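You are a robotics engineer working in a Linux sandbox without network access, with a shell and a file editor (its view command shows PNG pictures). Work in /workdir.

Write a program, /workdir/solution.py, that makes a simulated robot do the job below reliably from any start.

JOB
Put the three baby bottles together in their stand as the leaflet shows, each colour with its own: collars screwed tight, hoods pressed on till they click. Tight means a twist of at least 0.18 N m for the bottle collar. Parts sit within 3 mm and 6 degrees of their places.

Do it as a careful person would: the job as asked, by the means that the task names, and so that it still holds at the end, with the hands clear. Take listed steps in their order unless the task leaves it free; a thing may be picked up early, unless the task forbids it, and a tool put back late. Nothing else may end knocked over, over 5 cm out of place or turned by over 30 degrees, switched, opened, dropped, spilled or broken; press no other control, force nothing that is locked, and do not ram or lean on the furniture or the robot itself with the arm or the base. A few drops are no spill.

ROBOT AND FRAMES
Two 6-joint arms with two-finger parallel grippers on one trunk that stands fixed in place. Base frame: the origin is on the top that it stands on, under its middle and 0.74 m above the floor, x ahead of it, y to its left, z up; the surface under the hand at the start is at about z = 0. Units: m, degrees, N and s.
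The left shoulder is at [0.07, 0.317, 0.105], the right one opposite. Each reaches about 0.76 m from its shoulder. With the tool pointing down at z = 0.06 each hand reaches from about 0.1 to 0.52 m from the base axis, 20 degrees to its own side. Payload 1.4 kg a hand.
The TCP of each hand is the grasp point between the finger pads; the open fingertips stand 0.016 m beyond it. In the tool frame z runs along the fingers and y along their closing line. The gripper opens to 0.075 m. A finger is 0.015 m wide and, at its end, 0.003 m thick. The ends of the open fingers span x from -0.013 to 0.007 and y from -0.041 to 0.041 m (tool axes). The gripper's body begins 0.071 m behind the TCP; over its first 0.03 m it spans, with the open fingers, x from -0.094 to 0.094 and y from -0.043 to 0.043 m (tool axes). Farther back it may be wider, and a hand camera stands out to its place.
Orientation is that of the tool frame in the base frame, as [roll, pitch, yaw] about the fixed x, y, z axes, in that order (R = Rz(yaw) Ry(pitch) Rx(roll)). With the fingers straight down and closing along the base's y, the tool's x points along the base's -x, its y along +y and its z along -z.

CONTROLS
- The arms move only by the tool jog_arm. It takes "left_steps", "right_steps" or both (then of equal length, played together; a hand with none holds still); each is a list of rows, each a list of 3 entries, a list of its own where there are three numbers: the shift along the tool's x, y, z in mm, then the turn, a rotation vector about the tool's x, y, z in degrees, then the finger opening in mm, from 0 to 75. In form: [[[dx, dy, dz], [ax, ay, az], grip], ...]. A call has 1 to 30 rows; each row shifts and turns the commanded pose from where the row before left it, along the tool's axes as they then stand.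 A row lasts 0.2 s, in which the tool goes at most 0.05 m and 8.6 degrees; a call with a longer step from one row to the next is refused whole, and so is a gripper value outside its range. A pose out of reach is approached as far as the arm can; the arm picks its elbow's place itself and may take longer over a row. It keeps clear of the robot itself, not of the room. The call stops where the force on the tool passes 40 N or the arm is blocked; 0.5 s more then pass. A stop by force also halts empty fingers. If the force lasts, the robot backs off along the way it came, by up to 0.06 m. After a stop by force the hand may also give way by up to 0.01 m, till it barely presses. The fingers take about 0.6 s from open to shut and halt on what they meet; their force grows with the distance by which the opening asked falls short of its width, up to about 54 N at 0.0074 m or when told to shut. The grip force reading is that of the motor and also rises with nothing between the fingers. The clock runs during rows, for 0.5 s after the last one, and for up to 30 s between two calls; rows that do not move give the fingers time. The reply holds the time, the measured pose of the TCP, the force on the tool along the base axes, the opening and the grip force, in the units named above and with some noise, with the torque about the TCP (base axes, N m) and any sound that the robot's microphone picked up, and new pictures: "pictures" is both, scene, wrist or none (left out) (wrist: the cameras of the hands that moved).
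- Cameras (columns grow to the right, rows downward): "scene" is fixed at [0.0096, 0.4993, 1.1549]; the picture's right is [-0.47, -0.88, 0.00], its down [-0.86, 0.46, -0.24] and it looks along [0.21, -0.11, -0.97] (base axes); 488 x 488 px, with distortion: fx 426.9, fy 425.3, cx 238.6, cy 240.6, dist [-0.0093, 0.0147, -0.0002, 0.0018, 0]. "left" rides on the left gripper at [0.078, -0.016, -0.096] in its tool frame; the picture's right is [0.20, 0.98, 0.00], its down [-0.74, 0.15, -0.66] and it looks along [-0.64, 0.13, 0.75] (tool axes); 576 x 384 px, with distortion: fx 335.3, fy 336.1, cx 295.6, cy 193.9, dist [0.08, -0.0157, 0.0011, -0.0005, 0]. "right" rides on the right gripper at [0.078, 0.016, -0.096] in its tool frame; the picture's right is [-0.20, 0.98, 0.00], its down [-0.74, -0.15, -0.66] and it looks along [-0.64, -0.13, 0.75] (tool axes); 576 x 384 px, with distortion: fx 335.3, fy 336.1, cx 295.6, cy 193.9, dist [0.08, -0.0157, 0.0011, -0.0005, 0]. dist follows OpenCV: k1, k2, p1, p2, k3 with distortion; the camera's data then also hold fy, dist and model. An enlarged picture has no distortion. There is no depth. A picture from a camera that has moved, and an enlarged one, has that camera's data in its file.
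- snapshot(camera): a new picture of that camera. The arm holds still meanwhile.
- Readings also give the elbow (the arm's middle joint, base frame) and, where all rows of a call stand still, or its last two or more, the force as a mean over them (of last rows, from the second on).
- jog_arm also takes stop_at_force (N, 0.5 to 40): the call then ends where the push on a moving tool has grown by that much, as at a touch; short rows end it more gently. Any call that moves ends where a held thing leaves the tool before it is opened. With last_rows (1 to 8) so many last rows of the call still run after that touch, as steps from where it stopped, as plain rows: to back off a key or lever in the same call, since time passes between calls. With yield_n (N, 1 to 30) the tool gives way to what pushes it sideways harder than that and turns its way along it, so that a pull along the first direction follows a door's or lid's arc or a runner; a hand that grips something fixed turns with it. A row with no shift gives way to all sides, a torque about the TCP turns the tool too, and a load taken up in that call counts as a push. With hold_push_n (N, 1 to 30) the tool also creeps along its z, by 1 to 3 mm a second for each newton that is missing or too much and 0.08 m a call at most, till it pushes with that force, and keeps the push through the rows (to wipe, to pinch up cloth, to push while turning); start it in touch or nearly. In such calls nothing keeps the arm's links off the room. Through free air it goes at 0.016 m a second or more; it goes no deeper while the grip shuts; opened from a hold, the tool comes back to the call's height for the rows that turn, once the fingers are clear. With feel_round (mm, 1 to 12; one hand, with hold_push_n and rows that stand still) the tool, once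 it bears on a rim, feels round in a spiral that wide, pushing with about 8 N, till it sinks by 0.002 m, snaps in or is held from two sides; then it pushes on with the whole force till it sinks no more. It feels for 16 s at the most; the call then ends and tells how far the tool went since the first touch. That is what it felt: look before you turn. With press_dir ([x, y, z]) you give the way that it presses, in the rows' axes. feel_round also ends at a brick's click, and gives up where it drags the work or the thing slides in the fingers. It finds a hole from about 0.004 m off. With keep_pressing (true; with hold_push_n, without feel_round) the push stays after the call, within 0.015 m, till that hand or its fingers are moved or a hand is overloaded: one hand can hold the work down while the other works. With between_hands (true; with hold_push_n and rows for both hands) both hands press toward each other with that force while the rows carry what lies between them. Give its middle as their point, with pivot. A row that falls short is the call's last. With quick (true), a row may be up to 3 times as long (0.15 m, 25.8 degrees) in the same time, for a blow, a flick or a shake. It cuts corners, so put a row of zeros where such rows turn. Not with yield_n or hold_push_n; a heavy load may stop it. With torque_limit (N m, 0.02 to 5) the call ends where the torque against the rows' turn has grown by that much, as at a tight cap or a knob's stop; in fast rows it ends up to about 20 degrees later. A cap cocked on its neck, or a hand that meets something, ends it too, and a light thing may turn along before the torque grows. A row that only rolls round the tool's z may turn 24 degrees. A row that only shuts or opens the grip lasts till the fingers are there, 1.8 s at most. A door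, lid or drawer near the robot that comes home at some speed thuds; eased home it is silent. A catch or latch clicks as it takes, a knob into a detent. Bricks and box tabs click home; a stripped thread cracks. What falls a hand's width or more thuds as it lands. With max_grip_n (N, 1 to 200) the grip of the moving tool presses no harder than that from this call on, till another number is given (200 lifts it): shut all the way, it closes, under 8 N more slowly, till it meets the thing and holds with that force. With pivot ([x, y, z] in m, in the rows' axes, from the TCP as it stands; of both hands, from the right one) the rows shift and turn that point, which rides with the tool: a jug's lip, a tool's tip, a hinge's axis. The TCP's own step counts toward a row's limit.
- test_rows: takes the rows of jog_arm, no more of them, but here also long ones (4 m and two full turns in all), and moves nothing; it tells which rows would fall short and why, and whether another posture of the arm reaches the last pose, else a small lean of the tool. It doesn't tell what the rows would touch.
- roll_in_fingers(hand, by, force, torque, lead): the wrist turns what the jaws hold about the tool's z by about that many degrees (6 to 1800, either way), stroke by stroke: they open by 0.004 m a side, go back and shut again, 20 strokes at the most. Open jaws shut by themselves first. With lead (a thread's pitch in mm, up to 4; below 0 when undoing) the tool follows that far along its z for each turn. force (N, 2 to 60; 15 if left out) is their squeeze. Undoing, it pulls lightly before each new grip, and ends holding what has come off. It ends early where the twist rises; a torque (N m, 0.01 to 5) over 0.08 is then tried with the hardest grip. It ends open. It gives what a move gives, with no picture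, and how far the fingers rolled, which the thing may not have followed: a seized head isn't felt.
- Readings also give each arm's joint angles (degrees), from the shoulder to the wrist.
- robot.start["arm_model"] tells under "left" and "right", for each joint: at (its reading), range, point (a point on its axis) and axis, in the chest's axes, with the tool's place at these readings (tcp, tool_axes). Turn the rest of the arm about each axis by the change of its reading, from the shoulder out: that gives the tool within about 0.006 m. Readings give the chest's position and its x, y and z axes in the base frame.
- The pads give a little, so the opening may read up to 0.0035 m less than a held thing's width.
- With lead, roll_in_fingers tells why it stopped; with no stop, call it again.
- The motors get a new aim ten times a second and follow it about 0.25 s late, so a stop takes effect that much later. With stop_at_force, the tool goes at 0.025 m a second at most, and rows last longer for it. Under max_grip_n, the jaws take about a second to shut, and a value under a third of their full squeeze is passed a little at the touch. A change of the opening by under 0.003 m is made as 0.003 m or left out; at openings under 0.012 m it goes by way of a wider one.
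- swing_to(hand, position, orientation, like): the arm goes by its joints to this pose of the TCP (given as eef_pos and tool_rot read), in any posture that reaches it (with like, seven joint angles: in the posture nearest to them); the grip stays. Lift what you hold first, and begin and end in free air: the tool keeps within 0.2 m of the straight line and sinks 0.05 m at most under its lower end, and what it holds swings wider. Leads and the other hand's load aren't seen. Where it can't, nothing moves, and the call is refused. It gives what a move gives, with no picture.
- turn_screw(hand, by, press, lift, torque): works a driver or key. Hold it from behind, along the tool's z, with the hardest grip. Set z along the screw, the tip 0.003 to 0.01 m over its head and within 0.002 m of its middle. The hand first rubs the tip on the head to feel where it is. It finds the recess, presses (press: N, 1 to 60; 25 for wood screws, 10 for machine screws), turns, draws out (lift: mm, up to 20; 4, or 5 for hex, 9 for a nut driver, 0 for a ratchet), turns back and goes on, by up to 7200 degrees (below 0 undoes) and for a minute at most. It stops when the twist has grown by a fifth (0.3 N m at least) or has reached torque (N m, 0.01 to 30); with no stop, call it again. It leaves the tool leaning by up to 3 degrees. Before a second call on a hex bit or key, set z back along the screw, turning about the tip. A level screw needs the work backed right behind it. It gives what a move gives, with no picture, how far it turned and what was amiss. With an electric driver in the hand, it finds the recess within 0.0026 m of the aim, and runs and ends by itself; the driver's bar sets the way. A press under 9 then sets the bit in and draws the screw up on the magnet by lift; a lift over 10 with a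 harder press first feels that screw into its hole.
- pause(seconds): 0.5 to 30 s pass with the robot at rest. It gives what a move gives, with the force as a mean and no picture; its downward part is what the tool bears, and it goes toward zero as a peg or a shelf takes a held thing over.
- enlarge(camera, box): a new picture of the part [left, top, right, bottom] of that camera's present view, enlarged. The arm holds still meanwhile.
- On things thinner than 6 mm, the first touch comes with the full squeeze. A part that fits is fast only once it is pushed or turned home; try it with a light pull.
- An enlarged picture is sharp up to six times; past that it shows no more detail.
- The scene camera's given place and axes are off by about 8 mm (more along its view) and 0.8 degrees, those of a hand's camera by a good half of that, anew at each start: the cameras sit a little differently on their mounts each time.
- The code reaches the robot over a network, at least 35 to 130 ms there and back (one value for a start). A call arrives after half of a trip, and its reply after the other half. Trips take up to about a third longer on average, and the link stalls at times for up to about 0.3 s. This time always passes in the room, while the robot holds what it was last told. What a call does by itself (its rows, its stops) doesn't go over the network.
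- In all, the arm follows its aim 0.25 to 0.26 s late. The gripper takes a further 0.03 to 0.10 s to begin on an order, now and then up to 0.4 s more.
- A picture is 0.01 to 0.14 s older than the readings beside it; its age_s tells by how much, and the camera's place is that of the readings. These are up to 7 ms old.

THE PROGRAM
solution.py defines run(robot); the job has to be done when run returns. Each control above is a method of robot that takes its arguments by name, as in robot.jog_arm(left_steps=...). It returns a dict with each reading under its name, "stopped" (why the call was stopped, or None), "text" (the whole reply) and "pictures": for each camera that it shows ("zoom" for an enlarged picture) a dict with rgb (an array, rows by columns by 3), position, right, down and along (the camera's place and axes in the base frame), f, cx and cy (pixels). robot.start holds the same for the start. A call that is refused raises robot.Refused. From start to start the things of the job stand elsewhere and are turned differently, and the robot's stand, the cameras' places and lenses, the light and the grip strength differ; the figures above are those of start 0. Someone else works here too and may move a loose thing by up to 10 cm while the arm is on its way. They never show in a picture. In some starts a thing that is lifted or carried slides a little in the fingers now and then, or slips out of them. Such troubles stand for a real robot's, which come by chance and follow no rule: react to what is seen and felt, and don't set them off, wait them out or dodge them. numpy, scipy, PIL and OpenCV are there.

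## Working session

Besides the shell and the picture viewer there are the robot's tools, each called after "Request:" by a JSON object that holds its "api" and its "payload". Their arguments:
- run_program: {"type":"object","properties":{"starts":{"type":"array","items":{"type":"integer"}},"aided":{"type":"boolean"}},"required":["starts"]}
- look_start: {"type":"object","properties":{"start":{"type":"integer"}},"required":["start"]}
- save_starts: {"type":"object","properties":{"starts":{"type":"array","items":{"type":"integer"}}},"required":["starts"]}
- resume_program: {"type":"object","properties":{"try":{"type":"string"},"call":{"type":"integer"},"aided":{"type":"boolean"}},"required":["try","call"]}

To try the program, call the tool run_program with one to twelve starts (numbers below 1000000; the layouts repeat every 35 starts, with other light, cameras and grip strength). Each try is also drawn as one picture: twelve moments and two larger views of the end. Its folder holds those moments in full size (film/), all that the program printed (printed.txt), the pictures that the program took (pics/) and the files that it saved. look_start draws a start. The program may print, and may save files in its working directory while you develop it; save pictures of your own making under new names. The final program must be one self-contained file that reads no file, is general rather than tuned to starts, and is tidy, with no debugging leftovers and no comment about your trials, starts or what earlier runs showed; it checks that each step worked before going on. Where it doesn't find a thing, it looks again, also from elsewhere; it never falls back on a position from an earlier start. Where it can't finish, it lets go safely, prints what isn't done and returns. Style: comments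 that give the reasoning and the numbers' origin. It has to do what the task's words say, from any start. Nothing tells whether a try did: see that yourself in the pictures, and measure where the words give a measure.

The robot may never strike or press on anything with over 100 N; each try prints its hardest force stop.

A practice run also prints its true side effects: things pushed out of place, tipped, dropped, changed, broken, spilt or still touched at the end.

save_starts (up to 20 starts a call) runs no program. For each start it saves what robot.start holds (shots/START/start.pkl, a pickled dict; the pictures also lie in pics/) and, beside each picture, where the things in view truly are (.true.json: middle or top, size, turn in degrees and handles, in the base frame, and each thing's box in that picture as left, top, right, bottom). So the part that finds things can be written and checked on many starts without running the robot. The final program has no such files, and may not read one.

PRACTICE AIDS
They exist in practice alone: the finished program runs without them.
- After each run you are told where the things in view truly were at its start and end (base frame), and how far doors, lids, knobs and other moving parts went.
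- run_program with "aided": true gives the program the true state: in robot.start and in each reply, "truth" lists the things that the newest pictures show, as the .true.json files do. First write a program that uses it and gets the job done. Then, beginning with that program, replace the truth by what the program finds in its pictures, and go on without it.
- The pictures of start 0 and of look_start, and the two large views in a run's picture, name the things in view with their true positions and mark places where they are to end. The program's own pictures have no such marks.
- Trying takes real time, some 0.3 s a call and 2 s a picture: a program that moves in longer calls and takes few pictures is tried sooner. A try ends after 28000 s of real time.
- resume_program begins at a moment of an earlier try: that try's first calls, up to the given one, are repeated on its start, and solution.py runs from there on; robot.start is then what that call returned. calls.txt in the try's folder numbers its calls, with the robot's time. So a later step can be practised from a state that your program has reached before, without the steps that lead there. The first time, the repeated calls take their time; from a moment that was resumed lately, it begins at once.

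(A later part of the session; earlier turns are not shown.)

```bash
cd /workdir && ls && ls old | tail -20 && cmp solution.py old/solution_run038.py && echo same038; wc -l src/*.py; ls runs | tail -10
```

```text
__pycache__
dev
old
pics
runs
shots
solution.py
src
start0
v
S3.py
solution_cand042.py
solution_cand052.py
solution_run035.py
solution_run038.py
solution_run052.py
src3
src_ctx11_start
src_ctx14a
src_ctx15a
src_ctx16a
src_run038
src_run040
src_run041
same038
    84 src/00_head.py
    67 src/10_kin.py
    87 src/15_parts.py
    59 src/17_hand.py
    27 src/18_faults.py
   415 src/20_sight.py
   317 src/30_world.py
   118 src/40_plan.py
   179 src/45_arm.py
   106 src/47_hold.py
   164 src/50_job.py
   679 src/60_job.py
  2302 total
st_o3.pkl
st_p0.pkl
st_p1.pkl
st_p2.pkl
st_p3.pkl
st_q.pkl
st_r.pkl
st_s.pkl
st_t.pkl
st_u.pkl
```

```bash
cd /workdir && cat src/30_world.py
```

```text
# ------------------------------------------------------------------------------ what is where

CELL = .003
SURE = 1.2                                          # credit that no single picture can give


class World:
    """One Kalman filter over both arms' faults and all things' places and axes. Each sighting thus
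    both finds a thing and calibrates the arm, and the newest one counts most where the hand now is."""

    def __init__(self, arms):
        self.arms, self.things = arms, []
        self.covariance = block_diag(fault_covariance(), fault_covariance())
        self.looked_from = {arm: arm.motors for arm in arms}
        self.last_seen = {}                         # where each sort of part last went missing
        self.leaflet = 1, 0, 0                      # x of its foot, least and most y; once they are known
        self.dropped = set()                        # the sorts that may lie any way up

    def rows(self, member):
        size = len(FAULT_SPREAD)
        if member in self.arms:
            return size * self.arms.index(member) + np.arange(size)
        return 2 * size + 6 * self.things.index(member) + np.arange(6)

    def add(self, thing, shift, tilt):
        self.things.append(thing)
        self.covariance = block_diag(self.covariance, thing.spread(shift, tilt))

    def remove(self, thing):
        for axis in (0, 1):
            self.covariance = np.delete(self.covariance, self.rows(thing), axis)
        self.things.remove(thing)

    def lose(self, thing):
        if thing.rested or thing.holder:
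            place = thing.holder.pose()[0] if thing.holder else thing.place
            self.last_seen.setdefault((thing.colour, thing.kind), []).append(place)
        self.remove(thing)

    def renew(self, thing, pose, shift, tilt, holder=None):
        """Start a thing afresh at the pose of another."""
        self.remove(thing)
        thing.place, thing.axis, thing.dent, thing.holder = pose.place, pose.axis, pose.dent, holder
        self.add(thing, shift, tilt)

    def shake(self, things, shift, tilt=0.):
        """These things may have been moved a little, all as one."""
        rows = np.concatenate([self.rows(thing) for thing in things])
        self.covariance[np.ix_(rows, rows)] += np.tile(things[0].spread(shift, tilt), (len(things),) * 2)

    def joined(self, rates):
        whole = np.zeros((len(next(iter(rates.values()))), len(self.covariance)))
        for member, rate in rates.items():
            whole[:, self.rows(member)] = rate
        return whole

    def learn(self, rates, misfit, noise, limit=np.inf):
        """Take in a measurement that misses its forecast by `misfit` and changes with the members at
        these rates. One that is off by many times the spread counts less; beyond `limit`, not at all."""
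        rates = self.joined(rates)
        shared = self.covariance @ rates.T
        spread = rates @ shared + noise
        surprise = misfit @ np.linalg.solve(spread, misfit)
        if surprise > limit:
            return False
        gain = np.linalg.solve(spread * max(1, surprise / (6 + 2 * len(misfit))), shared.T).T
        self.covariance = self.covariance - gain @ shared.T
        self.covariance = (self.covariance + self.covariance.T) / 2
        change = gain @ misfit
        for arm in self.arms:
            arm.faults = arm.faults + change[self.rows(arm)]
        for thing in self.things:
            thing.nudge(change[self.rows(thing)])
        return True

    def learn_mount(self, views):
        """Where the fingers show tells how the camera sits on the hand."""
        arm, misfit, mount = views[0].arm, mount_misfit(views), slice(MOUNT_SHIFT.start, MOUNT_TURN.stop)
        spread, x = FAULT_SPREAD[mount], np.zeros(6)

        def residuals(x):
            return np.r_[misfit(np.r_[np.zeros(mount.start), x * spread, 0, 0, 0]) / 2, x]

        def rates(x):
            return np.array([residuals(x + e) - residuals(x - e) for e in .02 * np.eye(6)]).T / .04

        for softness in (10, 3, .7):
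            best = least_squares(residuals, x, rates, loss="cauchy", f_scale=softness)
            x = best.x
        arm.faults[mount], rows = x * spread, self.rows(arm)[mount]
        information = best.jac.T @ best.jac + np.eye(6)
        self.covariance[np.ix_(rows, rows)] = np.linalg.inv(information) * np.outer(spread, spread)

    def rest(self, thing):
        """A loose thing touches the table or a board; a ring stands level on its plate."""
        thing.rested = True
        if thing.kind == "ring":
            misfit = np.r_[BOARD, 0, 0] - thing.state()[2:5]
            self.learn({thing: np.eye(6)[2:5]}, misfit, np.diag([.0003, .002, .002]) ** 2, 60)
            return
        r, h, z = thing.lowest()
        rate = np.r_[UP, -r * unit(thing.axis[:2]), h]
        self.learn({thing: rate[None]}, np.array([BOARD / 2 - z]), np.array([[.004 ** 2]]), 16)

    def tie(self, thing, base, height, shift, tilt):
        """The thing sits on the other's axis at this height, within a shift and a tilt."""
        rate = np.eye(6) + height * np.eye(6, k=3)
        self.learn({thing: np.eye(6), base: -rate}, rate @ base.state() - thing.state(),
                   np.diag(np.r_[shift, tilt, tilt, 1] ** 2))

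    def forecast(self, view, thing):
        """The thing in the camera's frame, and how that changes with the arm's faults and its own state."""
        arm, small = view.arm, 1e-5
        faults = arm.faults + np.r_[[0 * arm.faults], small * np.eye(len(arm.faults))]
        p, R = arm.camera(faults) if thing.holder else view.pose(faults)
        states = np.c_[apply(R.swapaxes(1, 2), thing.place - p), thing.axis @ R]
        return thing.within(p[0], R[0]), {arm: (states[1:] - states[0]).T / small, thing: block_diag(R[0].T, R[0].T)}

    def take_in(self, view, thing, sighting, limit):
        guess, rates = self.forecast(view, thing)
        return self.learn(rates, sighting.thing.state() - guess.state(), sighting.covariance, limit)

    def in_view(self, view):
        """The things in front of the camera, each in the camera's frame."""
        pose, camera = view.pose(), view.arm.camera()
        seen = {t: t.within(*camera if t.holder else pose) for t in self.things if t.holder in (None, view.arm)}
        return {t: s for t, s in seen.items() if .03 < s.middle()[2] and norm(s.middle()) < .6
                and (abs(s.middle()[:2]) - .03 < s.middle()[2] * view.centre / view.f).all()}

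    def drift(self, view):
        """What was learnt of the wander fades over some 30 degrees of the joints' way."""
        arm, rows = view.arm, self.rows(view.arm)[WANDER]
        kept = np.exp(-norm(view.motors - self.looked_from[arm]) / rad(30) - .01)
        self.looked_from[arm], arm.faults[WANDER] = view.motors, kept * arm.faults[WANDER]
        self.covariance[rows] *= kept
        self.covariance[:, rows] *= kept
        self.covariance[rows, rows] += (1 - kept ** 2) * FAULT_SPREAD[WANDER] ** 2

    def two_faced(self, thing):
        """Whether it may be the other way round. The band of a lying bottle is the same both ways, and so
        nearly is the outline of a fallen collar or hood; only printed lines and inner edges tell."""
        fallen = thing.kind in ("collar", "hood") and (thing.colour, thing.kind) in self.dropped
        return not (thing.holder or thing.seated) and (fallen or thing.kind == "bottle" and thing.axis[2] < .5)

    def in_stand(self, thing):
        """Whether it stands upright on a stack's axis."""
        return not thing.holder and thing.axis[2] > .95 and any(
            t.seated and norm((t.place - thing.place)[:2]) < .01 for t in self.things)

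    def askew(self, view, thing, others):
        """The best sighting of a part that was taken to be in its seat, but may hang crooked over it. Its
        rim is then caught on one side, and it leans by some 25 degrees about a point 13 mm below its foot."""
        guesses = [Thing(thing.kind, thing.colour, thing.at(-.01) + .013 * axis, axis).within(*view.pose())
                   for axis in tilted(25, 8)]
        sightings = [fit(view, guess, guess.spread(.003, rad(8)), others, thing.kind == "teat") for guess in guesses]
        return max(filter(None, sightings), key=lambda sighting: sighting.score * (sighting.share > .5), default=None)

    def track(self, view, thing):
        """Follow a known thing into a view: its score, 0 if it is missing, None if it is hidden."""
        guess, rates = self.forecast(view, thing)
        rates = self.joined(rates)
        others = [seen for t, seen in self.in_view(view).items() if t is not thing]
        faint = thing.kind == "teat" or bool(thing.holder)          # a held part lies in the hand's shadow
        sighting = fit(view, guess, rates @ self.covariance @ rates.T, others, faint)
        if not sighting or sighting.share < .25:
            return None
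        # A teat's outline also fits the top of a bare vent, by up to two thirds.
        enough = .68 if thing.kind == "teat" and self.in_stand(thing) else GOOD
        taken = sighting.score >= enough and self.take_in(view, thing, sighting, 60)
        if not (taken or thing.seated or thing.holder):
            perched = sighting.score <= .8 and thing.kind in ("teat", "collar", "hood") and self.in_stand(thing)
            other = self.askew(view, thing, others) if perched else sighting
            if other and other.score > .8 and other.share > .5:
                self.shake([thing], .01, rad(20 if perched else 10))     # plain to see, but it has tipped or rolled
                sighting, taken = other, self.take_in(view, thing, other, 60)
        if not taken:
            # From above, a bottle's band and its ring run together and match by as little as a quarter.
            merged = thing.kind in ("ring", "bottle") and .25 < sighting.score < GOOD and self.in_stand(thing)
            if merged or sighting.share < (.6 if sighting.score > .15 else .4):
                return None
            thing.credit -= SURE * sighting.share * ramp(-norm(guess.middle()), -.6, -.35)
            return 0
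        # Seen from near by, true parts match by 0.8 or more, and other things by 0.67 at the most.
        thing.best = max(thing.best, sighting.score * min(sighting.share + .2, 1))
        proven = thing.best > .72 or thing.credit > SURE or thing.seated
        thing.credit = min(thing.credit + sighting.score * sighting.share, 1.9 * SURE if proven else SURE)
        if self.two_faced(thing):
            twin = fit(view, sighting.thing.reversed(), sighting.covariance * 1e-6, others)
            thing.sense += (sighting.score - twin.score) * sighting.share if twin else 0
            if thing.sense < 0:
                thing.sense *= -1
                self.renew(thing, thing.reversed(), .003, rad(4))
        return sighting.score

    def follow(self, stacks, views):
        """Slide and turn the stand, with all that is in it, to where the views show the most of its colours."""
        parts, middle = sum(stacks, []), np.mean([stack[0].place for stack in stacks], 0)
        ticks, turns, merit = np.arange(-.08, .081, .004), about(2, rad(np.arange(-24, 25, 3))), 0
        middles = middle + np.stack(np.meshgrid(ticks, ticks, [0]), -1).reshape(-1, 3)
        for part in (part for part in parts if part.colour in COLOURS):
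            r, h = np.array(OUTLINE[part.kind]).T / 1000            # two circles just inside its skin
            points = np.concatenate([part.at(height) + (r.max() - .002) * np.array(tilted(90, 10))
                                     for height in (h.min() + .003, h.max() - .003)])
            moved = (middles[:, None, None] + (points - middle) @ turns.swapaxes(1, 2)).reshape(-1, len(points), 3)
            for view in views:
                p, R = view.pose()
                like = blur(view.likeness[part.colour], 2) * ~view.fingers
                merit += sample(like, view.pixel((moved - p) @ R)).sum(1)
        i, j = divmod(merit.argmax(), len(turns))
        for part in parts:
            part.place, part.credit = middles[i] + turns[j] @ (part.place - middle), 1.9 * SURE
        for stack in stacks:
            self.shake(stack, np.array([.003, .003, 0]))

    def missing(self):
        """The sorts of part of which not all are known for sure."""
        sure = [(t.colour, t.kind) for t in self.things if t.credit > SURE or t.seated or t.holder]
        return {(colour, kind) for colour in KINDS for kind in KINDS[colour]
                if sure.count((colour, kind)) < (3 if kind in ("vent", "teat") else 1)}

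    def study(self, view, covered=()):
        """Bring everything up to date from a view; returns what `track` said of each thing."""
        self.drift(view)
        # The plainest things come first, so that the faint ones are sought in a narrow place.
        order = sorted(self.in_view(view), key=lambda t: (not t.holder, t.kind in ("bottle", "teat"), -t.credit))
        shown = {thing: self.track(view, thing) for thing in order if thing not in covered}
        # A thing lying about that fits poorly may be of another kind, or tilted: it is sought anew.
        poor = [t for t, score in shown.items() if score is not None and not (t.seated or t.holder)
                and score < .8 and t.best < .9 and not (score and self.in_stand(t))]
        wanted = self.missing() | {(t.colour, kind) for t in poor for kind in KINDS[t.colour]}
        known = [seen for t, seen in self.in_view(view).items()
                 if t not in poor and shown.get(t) != 0 or t.seated or t.holder]
        for sighting in discover(view, known, wanted, self.dropped):
            thing = sighting.thing.carried(*view.pose())
            rivals = [t for t in self.things if not t.holder and t.colour == thing.colour
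                      and norm(t.middle() - thing.middle()) < .028]
            if all(not t.seated and (shown.get(t) == 0 or sighting.score > max(shown.get(t) or 0, t.best - .05) + .06)
                   for t in rivals):
                for rival in rivals:
                    self.remove(rival)
                self.add(thing, .1, 1)
                self.take_in(view, thing, sighting, np.inf)
                thing.credit = thing.best = sighting.score * sighting.share
        self.weed()
        return shown

    def weed(self):
        """Forget what was missed too often, what has turned out to be in the very place of a surer
        thing, and the leaflet's drawings: those seem to lie in or behind it."""
        foot, y_low, y_high = self.leaflet
        for thing in [t for t in self.things if not (t.seated or t.holder)]:
            x, y, z = thing.middle()
            double = any(t is not thing and not t.holder and t.colour == thing.colour
                         and (t.seated or t.credit >= thing.credit) and norm(t.middle() - thing.middle()) < .012
                         for t in self.things)
            if double or x > foot + .17 or x - z * np.tan(rad(30)) > foot + .004 and y_low + .015 < y < y_high - .015:
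                self.remove(thing)
            elif thing.credit < .1:
                self.lose(thing)
            elif thing.credit > SURE and not thing.rested:
                self.rest(thing)


class Table:
    """What the pictures show of the top itself, averaged over all views on a grid of 3 mm: where it
    is bare wood, how deep its tint is, and where it is black at the height of the pegs' holes."""

    def __init__(self):
        self.cells = np.stack(np.meshgrid(np.arange(0, .7, CELL), np.arange(-.9, .92, CELL), indexing="ij"), -1)
        self.sums, self.counts = np.zeros((2, 3) + self.cells.shape[:2], np.float32)

    def add(self, view):
        p, R = view.pose()
        grey = view.image.mean(2)
        wood = (abs(view.cold) < .07) & (abs(view.deep) < .2)
        around = cv2.medianBlur(grey.astype(np.uint8), 25)
        hole = ramp(1 - grey / (around + 5.), .45, .65) * (blur(wood, 6) < .5)
        for layer, (z, image) in enumerate(((0, wood), (0, np.clip(view.deep, -.25, .1)), (PEG_TOP, hole))):
            points = (self.cells - p[:2]) @ R[:2] + (z - p[2]) * R[2]
            pixels = view.pixel(points)
            usable = sample(np.float32(~view.fingers), pixels) * (norm(points, axis=-1) < .5)
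            self.sums[layer] += usable * sample(np.float32(image), pixels)
            self.counts[layer] += usable

    def mean(self, layer):
        return self.sums[layer] / (self.counts[layer] + .5)

    def spots(self, radius):
        """Places 3 cm apart with bare wood all round."""
        clearing = CELL * cv2.distanceTransform(np.uint8(self.mean(0) > .5), cv2.DIST_L2, 0)
        return self.cells[::10, ::10][clearing[::10, ::10] > radius]

    def leaflet(self, middle):
        """The leaflet's foot, 0.42 m long and roughly behind the stand, is a step from the wood's tint
        to the paper's. Returns its x and its least and most y, with room for its being askew."""
        x, y = np.moveaxis(self.cells, -1, 0)
        deep = blur(self.mean(1), 1)
        step = np.clip(np.roll(deep, 4, 0) - np.roll(deep, -4, 0), 0, .15)
        best = np.argmax(cv2.blur(step, (round(.42 / CELL), 3)) * (x > .42) * (x < .62) * (abs(y - middle) < .11))
        return x.flat[best] - .008, y.flat[best] - .222, y.flat[best] + .222

    def pegs(self, things, leaflet):
        """The row of three black spots that is not made of collars, print or the robot's screws."""
        black = np.minimum(blur(self.mean(2), 1), .3)
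        x, y = np.moveaxis(self.cells, -1, 0)
        black[(x < .12) | (x > leaflet[0] - .03) & (y > leaflet[1]) & (y < leaflet[2]) | (y < leaflet[1])] = 0
        for thing in things:
            if thing.kind == "collar":
                black[norm(self.cells - thing.place[:2], axis=-1) < .045] = 0
        rows = []
        for step in PEG_PITCH * about(2, rad(np.arange(0, 180, 1.5)))[:, :2, 0]:
            shift = np.round(step / CELL).astype(int)
            total = black + np.roll(black, shift, (0, 1)) + np.roll(black, -shift, (0, 1))
            rows.append((total.max(), self.cells.reshape(-1, 2)[total.argmax()] + np.outer([-1, 0, 1], step)))
        return max(rows, key=lambda row: row[0])[1]
```

```bash
cd /workdir && cat src/50_job.py src/47_hold.py
```

```text
# ------------------------------------------------------------------------------ looking about

class Scout:
    """Moves the arms through the room and keeps the picture of it up to date."""

    def __init__(self, robot):
        self.arms = [Arm(robot, side) for side in SIDES]
        self.world, self.table = World(self.arms), Table()
        self.lookouts = {arm: lookouts(arm) for arm in self.arms}
        self.open_view = {arm: View(arm, robot.start["pictures"][arm.side]) for arm in self.arms}
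        self.busy, self.eyes, self.stacks = None, [], {}
        # Till the survey knows better, a standing bottle may be anywhere and the walls are near.
        self.pegs, self.leaflet, self.wall, self.floor = [], (.45, -1, 1), -.6, .125
        self.area = np.stack(np.meshgrid(np.arange(.02, .64, .04), np.arange(-.84, .9, .04), [.02]), -1).reshape(-1, 3)

    def room(self, arm, but=()):
        """The room as this arm finds it, with the other one parked."""
        other = self.arms[arm is self.arms[0]]
        (joints, axes, _), tip = chain(other.foot(), PARKED[other.side]), forward(other.foot(), PARKED[other.side])[0]
        rods = [(0 * UP, UP, .045), (0 * UP, .14 * UP, .07), (joints[4], tip, .1)]      # the camera's mast; that hand
        for base in BASE.values():                  # each arm's post, and its foot plate with the guard's margin
            rods += [(base, base + .1 * UP, LINK), (base - [0, .125, 0], base + [0, .125, 0], .052)]
        rods += [(joints[1] - .055 * axes[1], joints[1] + .055 * axes[1], .05)]
        rods += [(a, b, .055) for a, b in zip(joints[1:4], joints[2:5])]
        things = [t for t in self.world.things if not t.holder and t not in but]
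        return Room(things, self.pegs, rods, self.leaflet, self.wall, self.floor)

    def park(self):
        if self.busy:
            self.busy.follow(route(self.busy, PARKED[self.busy.side], self.room(self.busy)))
        self.busy = None

    def go(self, arm, q):
        if arm is not self.busy:
            self.park()
        self.busy = arm
        arm.follow(route(arm, q, self.room(arm)))

    def look(self, arm):
        covered = [part for stack in self.stacks.values() for part in stack[2:-1]]
        return self.world.study(arm.snapshot().developed(), covered)

    def face(self, arms, points, need, thing=None):
        """Bring a camera to where it shows the most of the points, each counted by its need, and from
        another side than the last looks. Returns that arm; the need of what it shows is cut."""
        choices = []
        for arm in arms:
            q, view, room = self.lookouts[arm], self.open_view[arm], self.room(arm, [thing])
            (p, R), (place, axes) = forward(arm.foot(), q), arm.camera()
            eyes = p + R @ place
            rays = np.float32(points[need > .01]) - np.float32(eyes[:, None])
            local = rays @ np.float32(R @ axes)
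            clearing = cv2.distanceTransform(np.uint8(~view.finger_mask()), cv2.DIST_L2, 0)
            shows = ramp(sample(clearing, view.pixel(local)) * local[..., 2] / view.f, .012, .05 if thing else .035)
            shows *= ramp(-norm(rays, axis=-1), -.55, -.15 if thing else -.3)
            gain = shows @ need[need > .01] / (1 + .08 * norm(q - arm.posture(), axis=1))
            gain *= 1 if arm is self.busy else .6   # changing arms takes a while
            for eye in self.eyes[-8:]:
                gain *= .3 + .7 * ramp(norm(eyes - eye, axis=1), .03, .14)
            if thing:                               # neither end on nor grazing
                slant = deg(np.arccos(abs(unit(rays[:, 0]) @ thing.axis)))
                gain *= ramp(slant, 5, 35) * ramp(-unit(rays[:, 0])[:, 2], .2, .6)
            best = np.argsort(-gain * (arm.leeway(q) > .03))[:400]
            best = best[room.gap_at(arm.foot(), q[best], hand_balls(arm.side, OPEN)) > .03]
            if thing and len(best):
                sight = eyes[best, None] + rays[best] * np.linspace(.3, .92, 12)[:, None]
                gain[best] *= .3 + .7 * ramp(room.gap(sight, 0), .005, .025)
            choices += [(gain[i], arm, q[i], eyes[i], shows[i]) for i in best]
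        for _, arm, q, eye, shows in sorted(choices, key=lambda choice: -choice[0])[:1]:
            self.eyes.append(eye)
            arm.grip = OPEN
            self.go(arm, q)
            need[need > .01] *= 1 - .6 * shows
            return arm
        raise Trouble("no place to look from")

    def near(self, thing):
        arm = min(self.arms, key=lambda a: norm(thing.place - a.foot()) - .08 * (a is self.busy))
        return self.face([arm], thing.middle()[None], np.ones(1), thing)

    def inspect(self, thing):
        return self.look(self.near(thing))

    def best(self, colour, kind):
        """The loose things of a sort, the surest first."""
        things = [t for t in self.world.things if (t.colour, t.kind) == (colour, kind) and not t.seated]
        return sorted(things, key=lambda t: -min(t.credit, 1.3 * SURE) - t.best)

    def survey(self):
        """Calibrate both arms, and find the stand, the parts and what else is in the way."""
        for arm in self.arms:
            # The wrist is near the end of its range, so the hand leans outward as it rises.
            (p, R), pitch_axis = arm.pose(), chain(0, arm.posture())[1][1]
            arm.slide(p + (.2 - p[2]) * UP, turn(rad(-22) * pitch_axis) @ R, .03)
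            arm.follow([PARKED[arm.side]])
        views, (x, y, _) = [], self.area.T
        for arm in self.arms:
            need, own = 1. * (x > .15) * (x < .52) * (abs(y - arm.foot()[1] / 3) < .33), []
            while len(own) < 6:
                own.append(self.face([arm], self.area, need).snapshot())
            arm.wood = wood_tint(own)
            self.world.learn_mount(own)
            for view in own:
                self.world.study(view.developed())
            views += own

        def sweep(need, enough, most):
            for _ in range(most):
                if enough():
                    break
                doubtful = [t.middle() for t in self.world.things if t.credit < SURE]
                points, needs = np.array([*self.area, *doubtful]), np.r_[need, [6] * len(doubtful)]
                arm = self.face(self.arms, points, needs)
                views.append(arm.snapshot())
                self.world.study(views[-1].developed())
                need[:] = np.maximum(needs[:len(need)], .02 * (need > 0))

        rings = {(colour, "ring") for colour in COLOURS}
        sweep(1. * (x > .15) * (abs(y) < .45), lambda: not rings & self.world.missing(), 20)
        if rings & self.world.missing():
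            raise Trouble("the stand was not found")
        self.stacks = {colour: self.best(colour, "ring")[:1] for colour in COLOURS}
        for ring, in self.stacks.values():
            ring.seated = True
        # The boards lie on either side of the stand, the leaflet behind it, a wall beyond the right board.
        middle = np.mean([ring.place[1] for ring, in self.stacks.values()])
        self.wall, self.leaflet = min(middle - .75, -.6), (.45, middle - .31, middle + .31)
        self.area = self.area[abs(y - middle - .02) < .58]
        need = 1. * (norm(self.area[:, None] - list(BASE.values()), axis=-1).min(1) > .09)
        sweep(need, lambda: (need > .45).mean() < .04 and not self.world.missing(), 45)
        for view in views:
            self.table.add(view.developed())
        self.leaflet = self.world.leaflet = self.table.leaflet(middle)
        self.world.weed()
        sweep(need, lambda: not self.world.missing(), 15)
        self.pegs, self.floor = self.table.pegs(self.world.things, self.leaflet), BOARD
        for thing in [t for t in self.world.things if t.credit <= SURE and not t.seated]:
            if (thing.colour, thing.kind) not in self.world.missing():
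                self.world.remove(thing)

    def find(self, colour, kind, skip=0):
        """A loose part of this sort, just seen from near by. One that is gone is sought where it
        was first, and then all over the table."""
        need = np.full(len(self.area), .05)
        for looks in range(30):
            parts = self.best(colour, kind)
            if looks > 5:                           # something may have knocked it over
                self.world.dropped.add((colour, kind))
            if not parts:
                for place in self.world.last_seen.pop((colour, kind), []):
                    need += np.exp(-norm(self.area[:, :2] - place[:2], axis=1) ** 2 / .12 ** 2)
                need /= need.max()
                self.look(self.face(self.arms, self.area, need))
                continue
            part = parts[skip % len(parts)]
            score = self.inspect(part).get(part)
            if score is None:
                part.credit -= .15
            unsure = self.world.two_faced(part) and part.sense < (.15 if kind == "bottle" else .08)
            if score and part in self.world.things and part.credit > SURE and not unsure:
                return part
        raise Trouble(f"no {colour} {kind} found")


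# ------------------------------------------------------------------------------ ways to hold a part
# A grip is the part's pose in tool axes. The jaws close across its axis, which passes between the
# pads at `height` and is leant against the tool by some angle: at 0 the tool comes straight from
# above, at positive leans its camera hangs low beside the part and sees it from the side.

Handling = namedtuple("Handling", "heights lowest force leans best seat clear entry drop")
# heights: where it may be gripped (m), best first. Gripped below `lowest`, it can't be put in its seat.
# force: of the grip (N), gentle on rubber and thin plastic.
# leans, best: the leans (degrees) at which the part is put in its seat, and the one preferred.
# seat: its foot's height over the ring's or bottle's. Over that seat: the height at which it clears
# what stands there, at which it enters its close fit, and at which it is let go (below 0: pushed).
# The fingertips stand up to 9 mm below a vent's flange, so it is let go before they meet the
# bottle's mouth, and its cone guides it in.
HANDLING = {"bottle": Handling((.068, .045, .016), .038, 20, (10, 60), 18, .001, .036, .022, -.002),
            "vent": Handling((.075, .036, .012), .06, 15, (-70, 70), 35, .0405, .078, .014, .01),
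            "teat": Handling((.031,), 0, 12, (10, 50), 25, .1195, .018, .004, 0),
            "collar": Handling((.0135, .005), 0, 30, (10, 45), 25, .1045, .059, .0175, -.002),
            "hood": Handling((.028, .038, .007), .018, 20, (10, 50), 25, .118, .046, .007, -.003)}
PADS = np.array([-.002, 0, .007])                   # the middle of the fingers' flat ends
TIPS = np.array([.005, 0, .016])                    # their leading edge
SPARE, SNUG = .017, .009                            # the jaws open this much wider than the part; in a nook, this
LIFT = .05                                          # parts are neared and lifted over this height
AZIMUTHS = rad(np.arange(0, 360, 10))
FEASIBLE = .15                                      # see `ease`: 1.5 degrees of joint, 2 mm of space


def grip_on(part, lean, height=None, pads=PADS):
    axis = about(1, rad(lean)) @ -UP
    return Thing(part.kind, part.colour, pads - (height or HANDLING[part.kind].heights[0]) * axis, axis)


def lean_of(grip):
    return deg(np.arctan2(-grip.axis[0], -grip.axis[2]))


def height_of(grip):
    return (PADS - grip.place) @ grip.axis


def width_of(grip):
    bulk = BULK[grip.kind]
    return 2 * next((r for r, _, top in bulk if 1000 * height_of(grip) < top), bulk[-1][0]) / 1000


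def fits_hand(grip):
    """Whether the part keeps clear of the palm, and of the fingers where it is wider than at the pads."""
    balls = hand_balls("left", width_of(grip))
    return Room([grip]).gap(balls[:, :3], balls[:, 3]) > -.0015


def lowest_finger(R, opening):
    """How far the fingers reach below the TCP."""
    balls = FINGER_BALLS + [0, opening / 2, 0, 0]
    return (balls[:, 3] + abs(R[..., 2, 1:2]) * balls[:, 1] - R[..., 2, ::2] @ balls[:, :3:2].T).max(-1)


def tool_for(grip, place, axis, R):
    """The tool's pose, turned as little from R as may be, that has the gripped part at this pose."""
    R = swing(R @ grip.axis, axis) @ R
    return place - R @ grip.place, R


def upward(R):
    """The nearest way to straight up that leaves a part midway between open jaws."""
    return unit(UP - R[..., 1] * R[..., 2:, 1])


def ease(arm, room, grip, places, axes, rise, opening=None):
    """How easily the hand has this grip on a part at these poses, and `rise` above them, for each
    turn round the part's axis: 1 with 10 degrees of each joint and 15 mm of space to spare, 0 with
    none. Returns that and the tool's axes."""
    R = frame(axes)[:, None] @ about(2, AZIMUTHS) @ swing(grip.axis, UP)
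    p = places[:, None] - R @ grip.place
    postures = [inverse(arm.foot(), p + lift * upward(R), R) for lift in (0, rise)]
    score = np.minimum(*map(arm.leeway, postures)) / rad(10)
    score = np.minimum(score, (.6 - abs(R[..., 2, 1])) / .15)       # jaws within 35 degrees of level
    opening = width_of(grip) + SPARE if opening is None else opening
    shut = hand_balls(arm.side, width_of(grip))[:2 * len(FINGER_BALLS)]      # nothing else may come between
    # Where the fingers would reach below the part they can grip it up to 5 mm higher.
    bottoms = np.array([[Thing(grip.kind, None, *pose).lowest()[2]] for pose in zip(places, axes)])
    score = np.minimum(score, (p[..., 2] - lowest_finger(R, opening) - bottoms + .006) / .006)
    hand = hand_balls(arm.side, opening)
    for q, balls in zip(postures, (np.r_[hand, shut], hand)):
        possible = score > FEASIBLE
        if possible.any():
            gaps = room.gap_at(arm.foot(), q[possible], balls)
            score[possible] = np.minimum(score[possible], gaps / .015)
    for q in arm.shunned:
        halved = np.minimum(score, (np.minimum(score, 1) + FEASIBLE) / 2)
        score = np.where(norm(postures[1] - q, axis=-1) < .4, halved, score)
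    score = np.where(arm.bars(np.array(postures)).any(0), 0, score)
    # Among easy ones, the roomier is taken, with level jaws, a straight wrist and an elbow not quite folded.
    elbow, wrist = np.nan_to_num(postures[0][..., 2]), np.nan_to_num(postures[0][..., 4])
    folded = ramp(elbow, rad(130), rad(150))
    liking = .05 * np.minimum(score, 2) - .3 * abs(R[..., 2, 1]) - .1 * abs(wrist) - .2 * folded
    return np.clip(score, 0, 1) * (1 + liking), R


def lookouts(arm):
    """Postures, drawn at random, in which the camera looks down past raised fingers."""
    q = CHANCE.uniform(rad([-110, -35, 50, 25, -55, -110]), rad([110, 55, 135, 82, 55, 110]), (60000, 6))
    p, R = forward(arm.foot(), q)
    eye, looking = p + R @ arm.mount[0], R @ arm.mount[1][:, 2]
    return q[(looking[:, 2] < -.45) & (p[:, 2] > .16) & (eye[:, 2] > .19) & (eye[:, 2] < .38)][:2500]
```

```bash
cd /workdir && sed -n 1,340p src/60_job.py
```

```text
# ------------------------------------------------------------------------------ the job

# The leaflet's order. A stack is a ring and what stands in it.
PARTS = ("bottle", "vent", "teat", "collar", "hood")
PITCH, TIGHT = .003, .0975                          # the thread's pitch, and the tight collar's foot over the bottle's
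BULB, PINCH = .0122, .0095                          # a teat's bulb, and the opening asked to hold it with some 10 N
ATTEMPTS = 16                                       # for each part in one round; a change of grip counts as one


def next_sort(stack):
    """The colour and kind of the part that an unfinished stack takes next."""
    kind = PARTS[len(stack) - 1]
    return {"vent": "blue", "teat": "beige"}.get(kind, stack[0].colour), kind


def base_of(stack, kind):
    return stack[0] if kind == "bottle" else stack[:2][-1]


def seat_of(stack, kind):
    """Where the foot of a part belongs. The parts of a stack are tied in the filter, so the top
    one, which was seen last, tells as well as any."""
    return np.r_[stack[-1].place[:2], base_of(stack, kind).place[2] + HANDLING[kind].seat]


class Planner(Scout):
    """Chooses arms and grips."""

    def seating(self, arm, grip, stack):
        """The ease of putting a part in its seat with this grip, and the tool's axes for it."""
        how, lean = HANDLING[grip.kind], lean_of(grip)
        if not how.leans[0] - 10 < lean < how.leans[1] + 10 or height_of(grip) < how.lowest:
            return 0, None
        score, R = ease(arm, self.room(arm, stack), grip, (seat_of(stack, grip.kind) + how.drop * UP)[None],
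                        UP[None], how.clear - how.drop)
        outside = max(how.leans[0] - lean, lean - how.leans[1], 0)
        liking = 1 - abs(abs(lean) - how.best) / 200 - .2 * (lean < 0) - outside / 25
        return score.max() * liking, R[0, score.argmax()]

    def relays(self, part, stack):
        """Poses on bare wood in which the part could be put down to be gripped anew, and how
        easily it would get to its seat from each."""
        long = part.kind in ("bottle", "vent")
        spots = np.array([np.r_[spot, 0] for spot in self.table.spots(.06 if long else .04)]).reshape(-1, 3)
        others = np.array([t.middle() for t in self.world.things if t is not part and not t.holder])
        reach = norm(spots[:, None] - list(BASE.values()), axis=-1).min(1)
        alone = norm(spots[:, None, :2] - others[:, :2], axis=-1).min(1) > .1
        spots = spots[(reach > .17) & (reach < .5) & (spots[:, 0] > .14) & (spots[:, 0] < self.leaflet[0] - .08)
                      & (spots[:, 1] > self.wall + .2) & alone]
        if not len(spots):
            raise Trouble("no free place on the table")
        chosen = [spots[norm(spots - stack[0].place, axis=1).argmin()]]
        while len(chosen) < min(len(spots), 12):    # spread out, but near the stand for choice
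            apart = norm(spots[:, None] - chosen, axis=-1).min(1)
            chosen.append(spots[np.argmax(apart / (.15 + norm(spots - stack[0].place, axis=1)) ** 2)])
        # On its side a part may roll. Let go at a tilt, it rights itself: this keeps within three
        # quarters of the angle at which its middle would be over its foot's edge. A vent can't
        # stand, and let go with its tube a little raised it drops onto its side.
        axes = tilted(LYING.get(part.kind, 90), 16)
        if part.kind == "vent":
            axes, ends = axes + tilted(105, 16), np.arange(32) % 16
        else:
            for tilt in range(0, {"bottle": 15, "hood": 45}.get(part.kind, 60), 15):
                axes += tilted(tilt, 12 if tilt else 1)
            ends = np.minimum(np.arange(len(axes)), 16)                 # the pose in which each comes to rest
        poses = [Thing(part.kind, part.colour, 0 * UP, axis) for axis in axes]
        places = np.array(chosen)[:, None] - [pose.middle() * [1, 1, 0] + pose.lowest()[2] * UP for pose in poses]
        axes = np.broadcast_to(axes, places.shape)
        resting = [x[:, :ends.max() + 1].reshape(-1, 3) for x in (places, axes)]
        # From a pose that leads nowhere it is at least within easy reach for another change of grip.
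        onward = .14 - .1 * norm(resting[0] - [.3, stack[0].place[1], 0], axis=1) + .02 * resting[1][:, 2]
        for arm in self.arms:
            for grip in (grip_on(part, lean) for lean in range(-65, 66, 10)):
                final = self.seating(arm, grip, stack)[0]
                if final > FEASIBLE:
                    score = ease(arm, self.room(arm, [part]), grip, *resting, LIFT)[0].max(1)
                    onward = np.maximum(onward, np.minimum(score, final))
        onward = onward.reshape(len(chosen), -1)[:, ends]
        onward *= np.interp(axes[..., 2], *(([-.25, 0], [.4, 1]) if long else ([0, .7, .97, 1], [.3, .5, .7, 1])))
        return places.reshape(-1, 3), axes.reshape(-1, 3), onward.ravel()

    def relay(self, arm, grip, part, relays):
        """The best of these poses for a grip: its worth, place, axis and the tool's axes."""
        places, axes, onward = relays
        score, R = ease(arm, self.room(arm, [part]), grip, places, axes, LIFT)
        worth = np.minimum(score, onward[:, None] + .1 * score * onward[:, None]) * (score > FEASIBLE)
        i, j = np.unravel_index(worth.argmax(), worth.shape)
        return worth[i, j], places[i], axes[i], R[i, j]

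    def choose_grip(self, part, stack, spare=SPARE):
        """The arm, grip, tool's axes and spare opening that take the part to its seat, or else to a
        relay; None if none do."""
        picks = []
        for arm in self.arms:
            room = self.room(arm, [part])
            for rank, height in enumerate(HANDLING[part.kind].heights):
                for grip in filter(fits_hand, (grip_on(part, lean, height) for lean in range(-145, 146, 5))):
                    opening = width_of(grip) + spare
                    score, R = ease(arm, room, grip, part.place[None], part.axis[None], LIFT, opening)
                    if score.max() > FEASIBLE:
                        picks.append((score.max() * .8 ** rank, arm, grip, R[0, score.argmax()]))
        picks.sort(key=lambda pick: -pick[0])

        def both(first, second):
            return (min(first, second) + .1 * (first + second)) * (second > 0)

        finals = [self.seating(arm, grip, stack)[0] for _, arm, grip, _ in picks]
        worths = [both(pick[0], final * (final > FEASIBLE + .05)) for pick, final in zip(picks, finals)]
        if picks and max(worths) < .5:
            relays, tried = self.relays(part, stack), set()
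            for i, (score, arm, grip, _) in enumerate(picks):
                sort = arm, round(lean_of(grip) / 15), round(height_of(grip), 2)
                if sort not in tried and (len(tried) < 16 or max(worths) <= 0):
                    tried.add(sort)
                    worths[i] = max(worths[i], .6 * both(score, self.relay(arm, grip, part, relays)[0]))
        if max(worths, default=0) > 0:
            return *picks[np.argmax(worths)][1:], spare
        return self.choose_grip(part, stack, SNUG) if spare > SNUG else None

    def choose_push(self, part, dragging=False):
        """The arm, the tool's axes, and the start and end of a push with the shut fingertips that
        takes a part a few centimetres toward more room and easier reach. Pushes are drawn at random.
        With no room behind the part, the fingertips come down on it or into it and drag it."""
        n = 6000
        way, heading, roll = about(2, CHANCE.uniform(0, 2 * np.pi, (3, n)))
        way, R = way[..., 0], heading @ about(1, np.pi - CHANCE.uniform(0, rad(65), n)) @ roll
        height = part.highest() - .009 if dragging else max(part.lowest()[2], 0) + .012
        middle = np.r_[part.middle()[:2], height] - R @ TIPS
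        starts = middle - CHANCE.uniform(.025, .08, (n, 1)) * way * (not dragging)
        ends = middle + (.05 if dragging else .02) * way
        own = part_balls(part)
        tracks = own[:, :3] + np.array([0, .015, .03, .045])[:, None, None, None] * way[:, None]
        choices = []
        for arm in self.arms:
            room, rest = self.room(arm, [part] * dragging), self.room(arm, [part])
            balls, gaps = hand_balls(arm.side, 0), rest.gap(tracks, own[:, 3])
            q = inverse(arm.foot(), np.array([starts + LIFT * upward(R), starts, ends]), R)
            usable = (arm.leeway(q).min(0) > .08) & (abs(R[:, 2, 1]) < .6) & (gaps.min(0) > min(gaps[0, 0], 0) - .002)
            for i in np.nonzero(usable & ~arm.bars(q).any(0))[0][:400]:
                free = min(*room.gap_at(arm.foot(), q[:2, i], balls), *rest.gap_at(arm.foot(), q[2:, i], balls))
                if free > .004:
                    # The hands reach best about 0.33 m from their feet.
                    far = abs(norm(tracks[-1, i, 0] - list(BASE.values()), axis=1).min() - .33)
                    choices.append((gaps[-1, i] + min(free, .01) - .6 * far - .2 * norm(ends[i] - starts[i]),
                                    arm, R[i], starts[i], ends[i]))
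        if choices:
            return max(choices, key=lambda choice: choice[0])[1:]
        if dragging:
            raise Trouble(f"no grip on the {part}, and no way to push it")
        return self.choose_push(part, True)

    def choose_stroke(self, stack):
        """The arm and grip with the widest free swing round the collar: also the azimuths of its
        start and end, and one between them at which the hand can come down."""
        collar, choices = stack[-1], []
        places = stack[1].place + np.outer([HANDLING["collar"].seat, TIGHT], UP)
        for arm in self.arms:
            room = self.room(arm, stack)
            for lean in range(10, 45, 5):
                grip = grip_on(collar, lean)
                free = ease(arm, room, grip, places, np.array([UP, UP]), 0, OPEN)[0].min(0) > .35
                way_in = ease(arm, room, grip, places[:1], UP[None], LIFT, OPEN)[0][0]
                for i in np.nonzero(free & (way_in > FEASIBLE))[0]:
                    ahead, back = (min(np.cumprod(np.roll(free, -i)[:0:-1][::way]).sum(), 8) for way in (-1, 1))
                    choices.append((ahead + back + 4 * way_in[i] - lean / 10 + 2 * (arm is self.busy),
                                    arm, grip, AZIMUTHS[i] + rad(10) * np.array([ahead, 0, -back])))
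        if not choices:
            raise Trouble(f"no room to turn the {collar}")
        return max(choices, key=lambda choice: choice[0])[1:]


class Job(Planner):
    def __init__(self, robot):
        super().__init__(robot)
        self.fast = set()                           # names of the tight collars and of the hoods that have clicked
        self.attempts = Counter()                   # by colour and stage
        self.serving = None                         # the colour that is being worked on

    # -------------------------------------------------------------------------- picking and placing

    def hover(self, arm, p, R, rise, extra=.02):
        """Go to `rise` above a pose, or somewhat higher if the arm reaches."""
        q = inverse(arm.foot(), p + np.linspace(rise, rise + extra, 5)[:, None] * upward(R), R)
        good = (arm.leeway(q) > .05) & (self.room(arm).gap_at(arm.foot(), np.nan_to_num(q), arm.balls()) > .005)
        if arm.leeway(q[:1]) < 0:
            raise Trouble(f"the {arm.side} arm does not reach")
        arm.goal = q[0]
        self.go(arm, q[np.nonzero(good)[0].max(initial=0)])

    def lift(self, arm, rise):
        """Rise by as much of this as the arm can."""
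        p, R = arm.pose()
        lifts = np.arange(.005, rise + .001, .005)
        reached = np.cumprod(arm.leeway(inverse(arm.foot(), p + lifts[:, None] * upward(R), R)) > .015).sum()
        if reached:
            arm.expect(arm.slide(p + lifts[reached - 1] * upward(R), R))
            arm.rebase()

    def lower(self, arm, p, R, step, force):
        """Go down to a pose, or to a touch; returns how far short that is. The joints' friction can
        feel like a touch, but only once."""
        for _ in range(2):
            through = arm.slide(p, R, step, stop_at_force=force)
            short = (arm.pose()[0] - p)[2]
            if short < (.004 if through else .002):
                break
            arm.expect(through or "row's line" in arm.halt)
        return short

    def holds(self, arm, grip):
        # The pads give by up to 3.5 mm. Empty jaws go to the opening asked and rest there with no force.
        return -.006 < arm.opening - width_of(grip) < .004 and arm.reading("gripper_force") > 2

    def pick(self, part, arm, grip, R, spare):
        arm.grip, ground = width_of(grip) + spare, 0

        def pose():
            p, R_now = tool_for(grip, part.place, part.axis, R)
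            # Of slanting jaws the lower one has to touch first: the upper one would roll the part out.
            p = p + .006 * R_now[2, 1] * R_now[:, 1]
            dig = max(part.lowest()[2] + .001 + lowest_finger(R_now, arm.grip), ground) - p[2]
            # The fingertips reach 9 mm beyond the middle of the pads: any higher, they would miss the axis.
            if dig > .0095:
                raise Trouble(f"the fingers do not get down round the {part}")
            return p + max(dig, 0) * upward(R_now), R_now

        def check(may_be_dark):
            for _ in range(3):
                before = part.middle()
                if self.look(arm).get(part) == 0 and not may_be_dark or part not in self.world.things:
                    arm.goal = None
                    raise Trouble(f"the {part} is no longer where it was")
                if norm(part.middle() - before) < .005:
                    break

        self.hover(arm, *pose(), LIFT)
        check(False)
        p, R = pose()                               # the close look may have moved it toward something
        way = inverse(arm.foot(), p + np.linspace(0, LIFT, 4)[:, None] * upward(R), R)
        if self.room(arm, [part]).gap_at(arm.foot(), way, arm.balls()).min() < -.001:
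            raise Trouble(f"no room for the hand round the {part}")
        arm.settle(p + (LIFT - .01) * upward(R), R, .002, 2)
        self.lower(arm, p, R, .012, 12)
        touched = bool(arm.halt)                    # the table or a board, whose friction would keep the jaws open
        check(True)                                 # it now lies in the hand's shadow
        ground = (arm.pose()[0][2] + .001) * touched
        arm.settle(*pose(), .0012, 2)
        arm.set_grip(PINCH * (part.kind == "teat"), HANDLING[part.kind].force)
        if not self.holds(arm, grip):
            raise Trouble(f"the grip on the {part} failed at {1000 * arm.opening:.0f} mm")
        # The jaws have centred it and turned it square to themselves. A teat's bulb gives, and all of it with it.
        held, height = part.within(*arm.pose()), height_of(grip)
        axis = unit(held.axis * [1, 0, 1])
        dent = np.array([0, np.sqrt(np.clip(1 - arm.opening / BULB, .01, .3)), 0]) * (part.kind == "teat")
        arm.gripped = Thing(part.kind, part.colour, held.at(height) * [1, 0, 1] - height * axis, axis, dent)
        arm.load = part
        self.fast.discard(str(part))
        self.world.renew(part, arm.gripped, .002, rad(4), arm)
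        if part.colour in COLOURS:                  # there is only one of it
            for twin in self.best(part.colour, part.kind):
                if twin is not part:
                    self.world.remove(twin)
        self.lift(arm, LIFT + .02)
        self.watch(arm)

    def watch(self, arm, stack=()):
        """Look at the held part, which may have slid in the fingers, and at the stack below it. All
        pictures show the part alike and share their errors, so each starts from the grip as taken."""
        part = arm.load
        for shift, tilt in ((.0015, 4), (.006, 12)):
            if not self.holds(arm, arm.gripped):
                raise Trouble(f"the {part} has slipped")
            self.world.renew(part, arm.gripped, np.array([shift, .0007, shift]), rad(tilt), arm)
            shown = self.look(arm)
            if shown.get(part) != 0:
                break
        if tilt > 4 and (shown.get(part) or 0) > .7:
            arm.gripped = copy(part)
        if stack and shown.get(part) == 0:
            raise Trouble(f"the {part} does not lie in the fingers as it did")
        standing = [score for thing, score in shown.items() if thing.seated]
        if stack and 0 in standing and not any(standing):           # all of the stand that should show is missing
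            stack[-1].credit = -SURE
        if stack and stack[-1].credit < 0 and not shown.get(stack[-1]):
            raise Trouble(f"the {stack[-1]} is no longer where it was")

    def release(self, arm, place, axis):
        """The held part is expected to come to rest like this."""
        part, arm.load = arm.load, None
        self.world.renew(part, Thing(part.kind, part.colour, place, axis), .003, rad(6))
        part.credit, part.best, part.sense = 1.9 * SURE, 0, .15

    def let_go(self, arm, place, axis, rise):
        self.release(arm, place, axis)
        arm.set_grip(width_of(arm.gripped) + SPARE)
        self.lift(arm, rise)

    def set_down(self, arm, stack):
        part = arm.load
        worth, place, axis, R = self.relay(arm, part, part, self.relays(part, stack))
        if worth <= 0:
            raise Trouble(f"no place to put the {part} down")
        self.hover(arm, *tool_for(part, place, axis, R), LIFT)
        self.watch(arm)
        p, R = tool_for(part, place, axis, R)
        p[2] = max(p[2], lowest_finger(R, arm.opening + SPARE) + .002)
        arm.settle(p + .012 * UP, R, .0015, 3)
        self.lower(arm, p - .0015 * UP, R, .004, 6)
        down = part.carried(*arm.pose())
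        if axis[2] < .9:
            self.world.dropped.add((part.colour, part.kind))
        if axis[2] > .5:
            down.place[2], down.axis = down.lowest()[2], UP
        self.let_go(arm, down.place, down.axis, LIFT + .02)
        self.look(arm)

    def nudge(self, part):
        arm, R, start, end = self.choose_push(part)
        arm.set_grip(0, 10)
        self.hover(arm, start, R, LIFT)
        short = self.lower(arm, start, R, .006, 6)
        if short < .014:                            # if they have come down on the part, they keep some weight on it
            arm.slide(end + max(short - .004, 0) * UP, R, .006, stop_at_force=10)
        self.world.dropped.add((part.colour, part.kind))
        self.world.lose(part)
        self.lift(arm, LIFT + .02)

    def put(self, arm, stack, R):
        """Lower the held part into its seat, steering by pictures that show both."""
        part, how = arm.load, HANDLING[arm.load.kind]

        def pose(rise):
            return tool_for(part, seat_of(stack, part.kind) + rise * UP, UP, R)

        def line_up(rise, within):
            for _ in range(4):
                self.watch(arm, stack)
                if self.on_top(stack) and self.on_top(stack).credit > SURE:
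```

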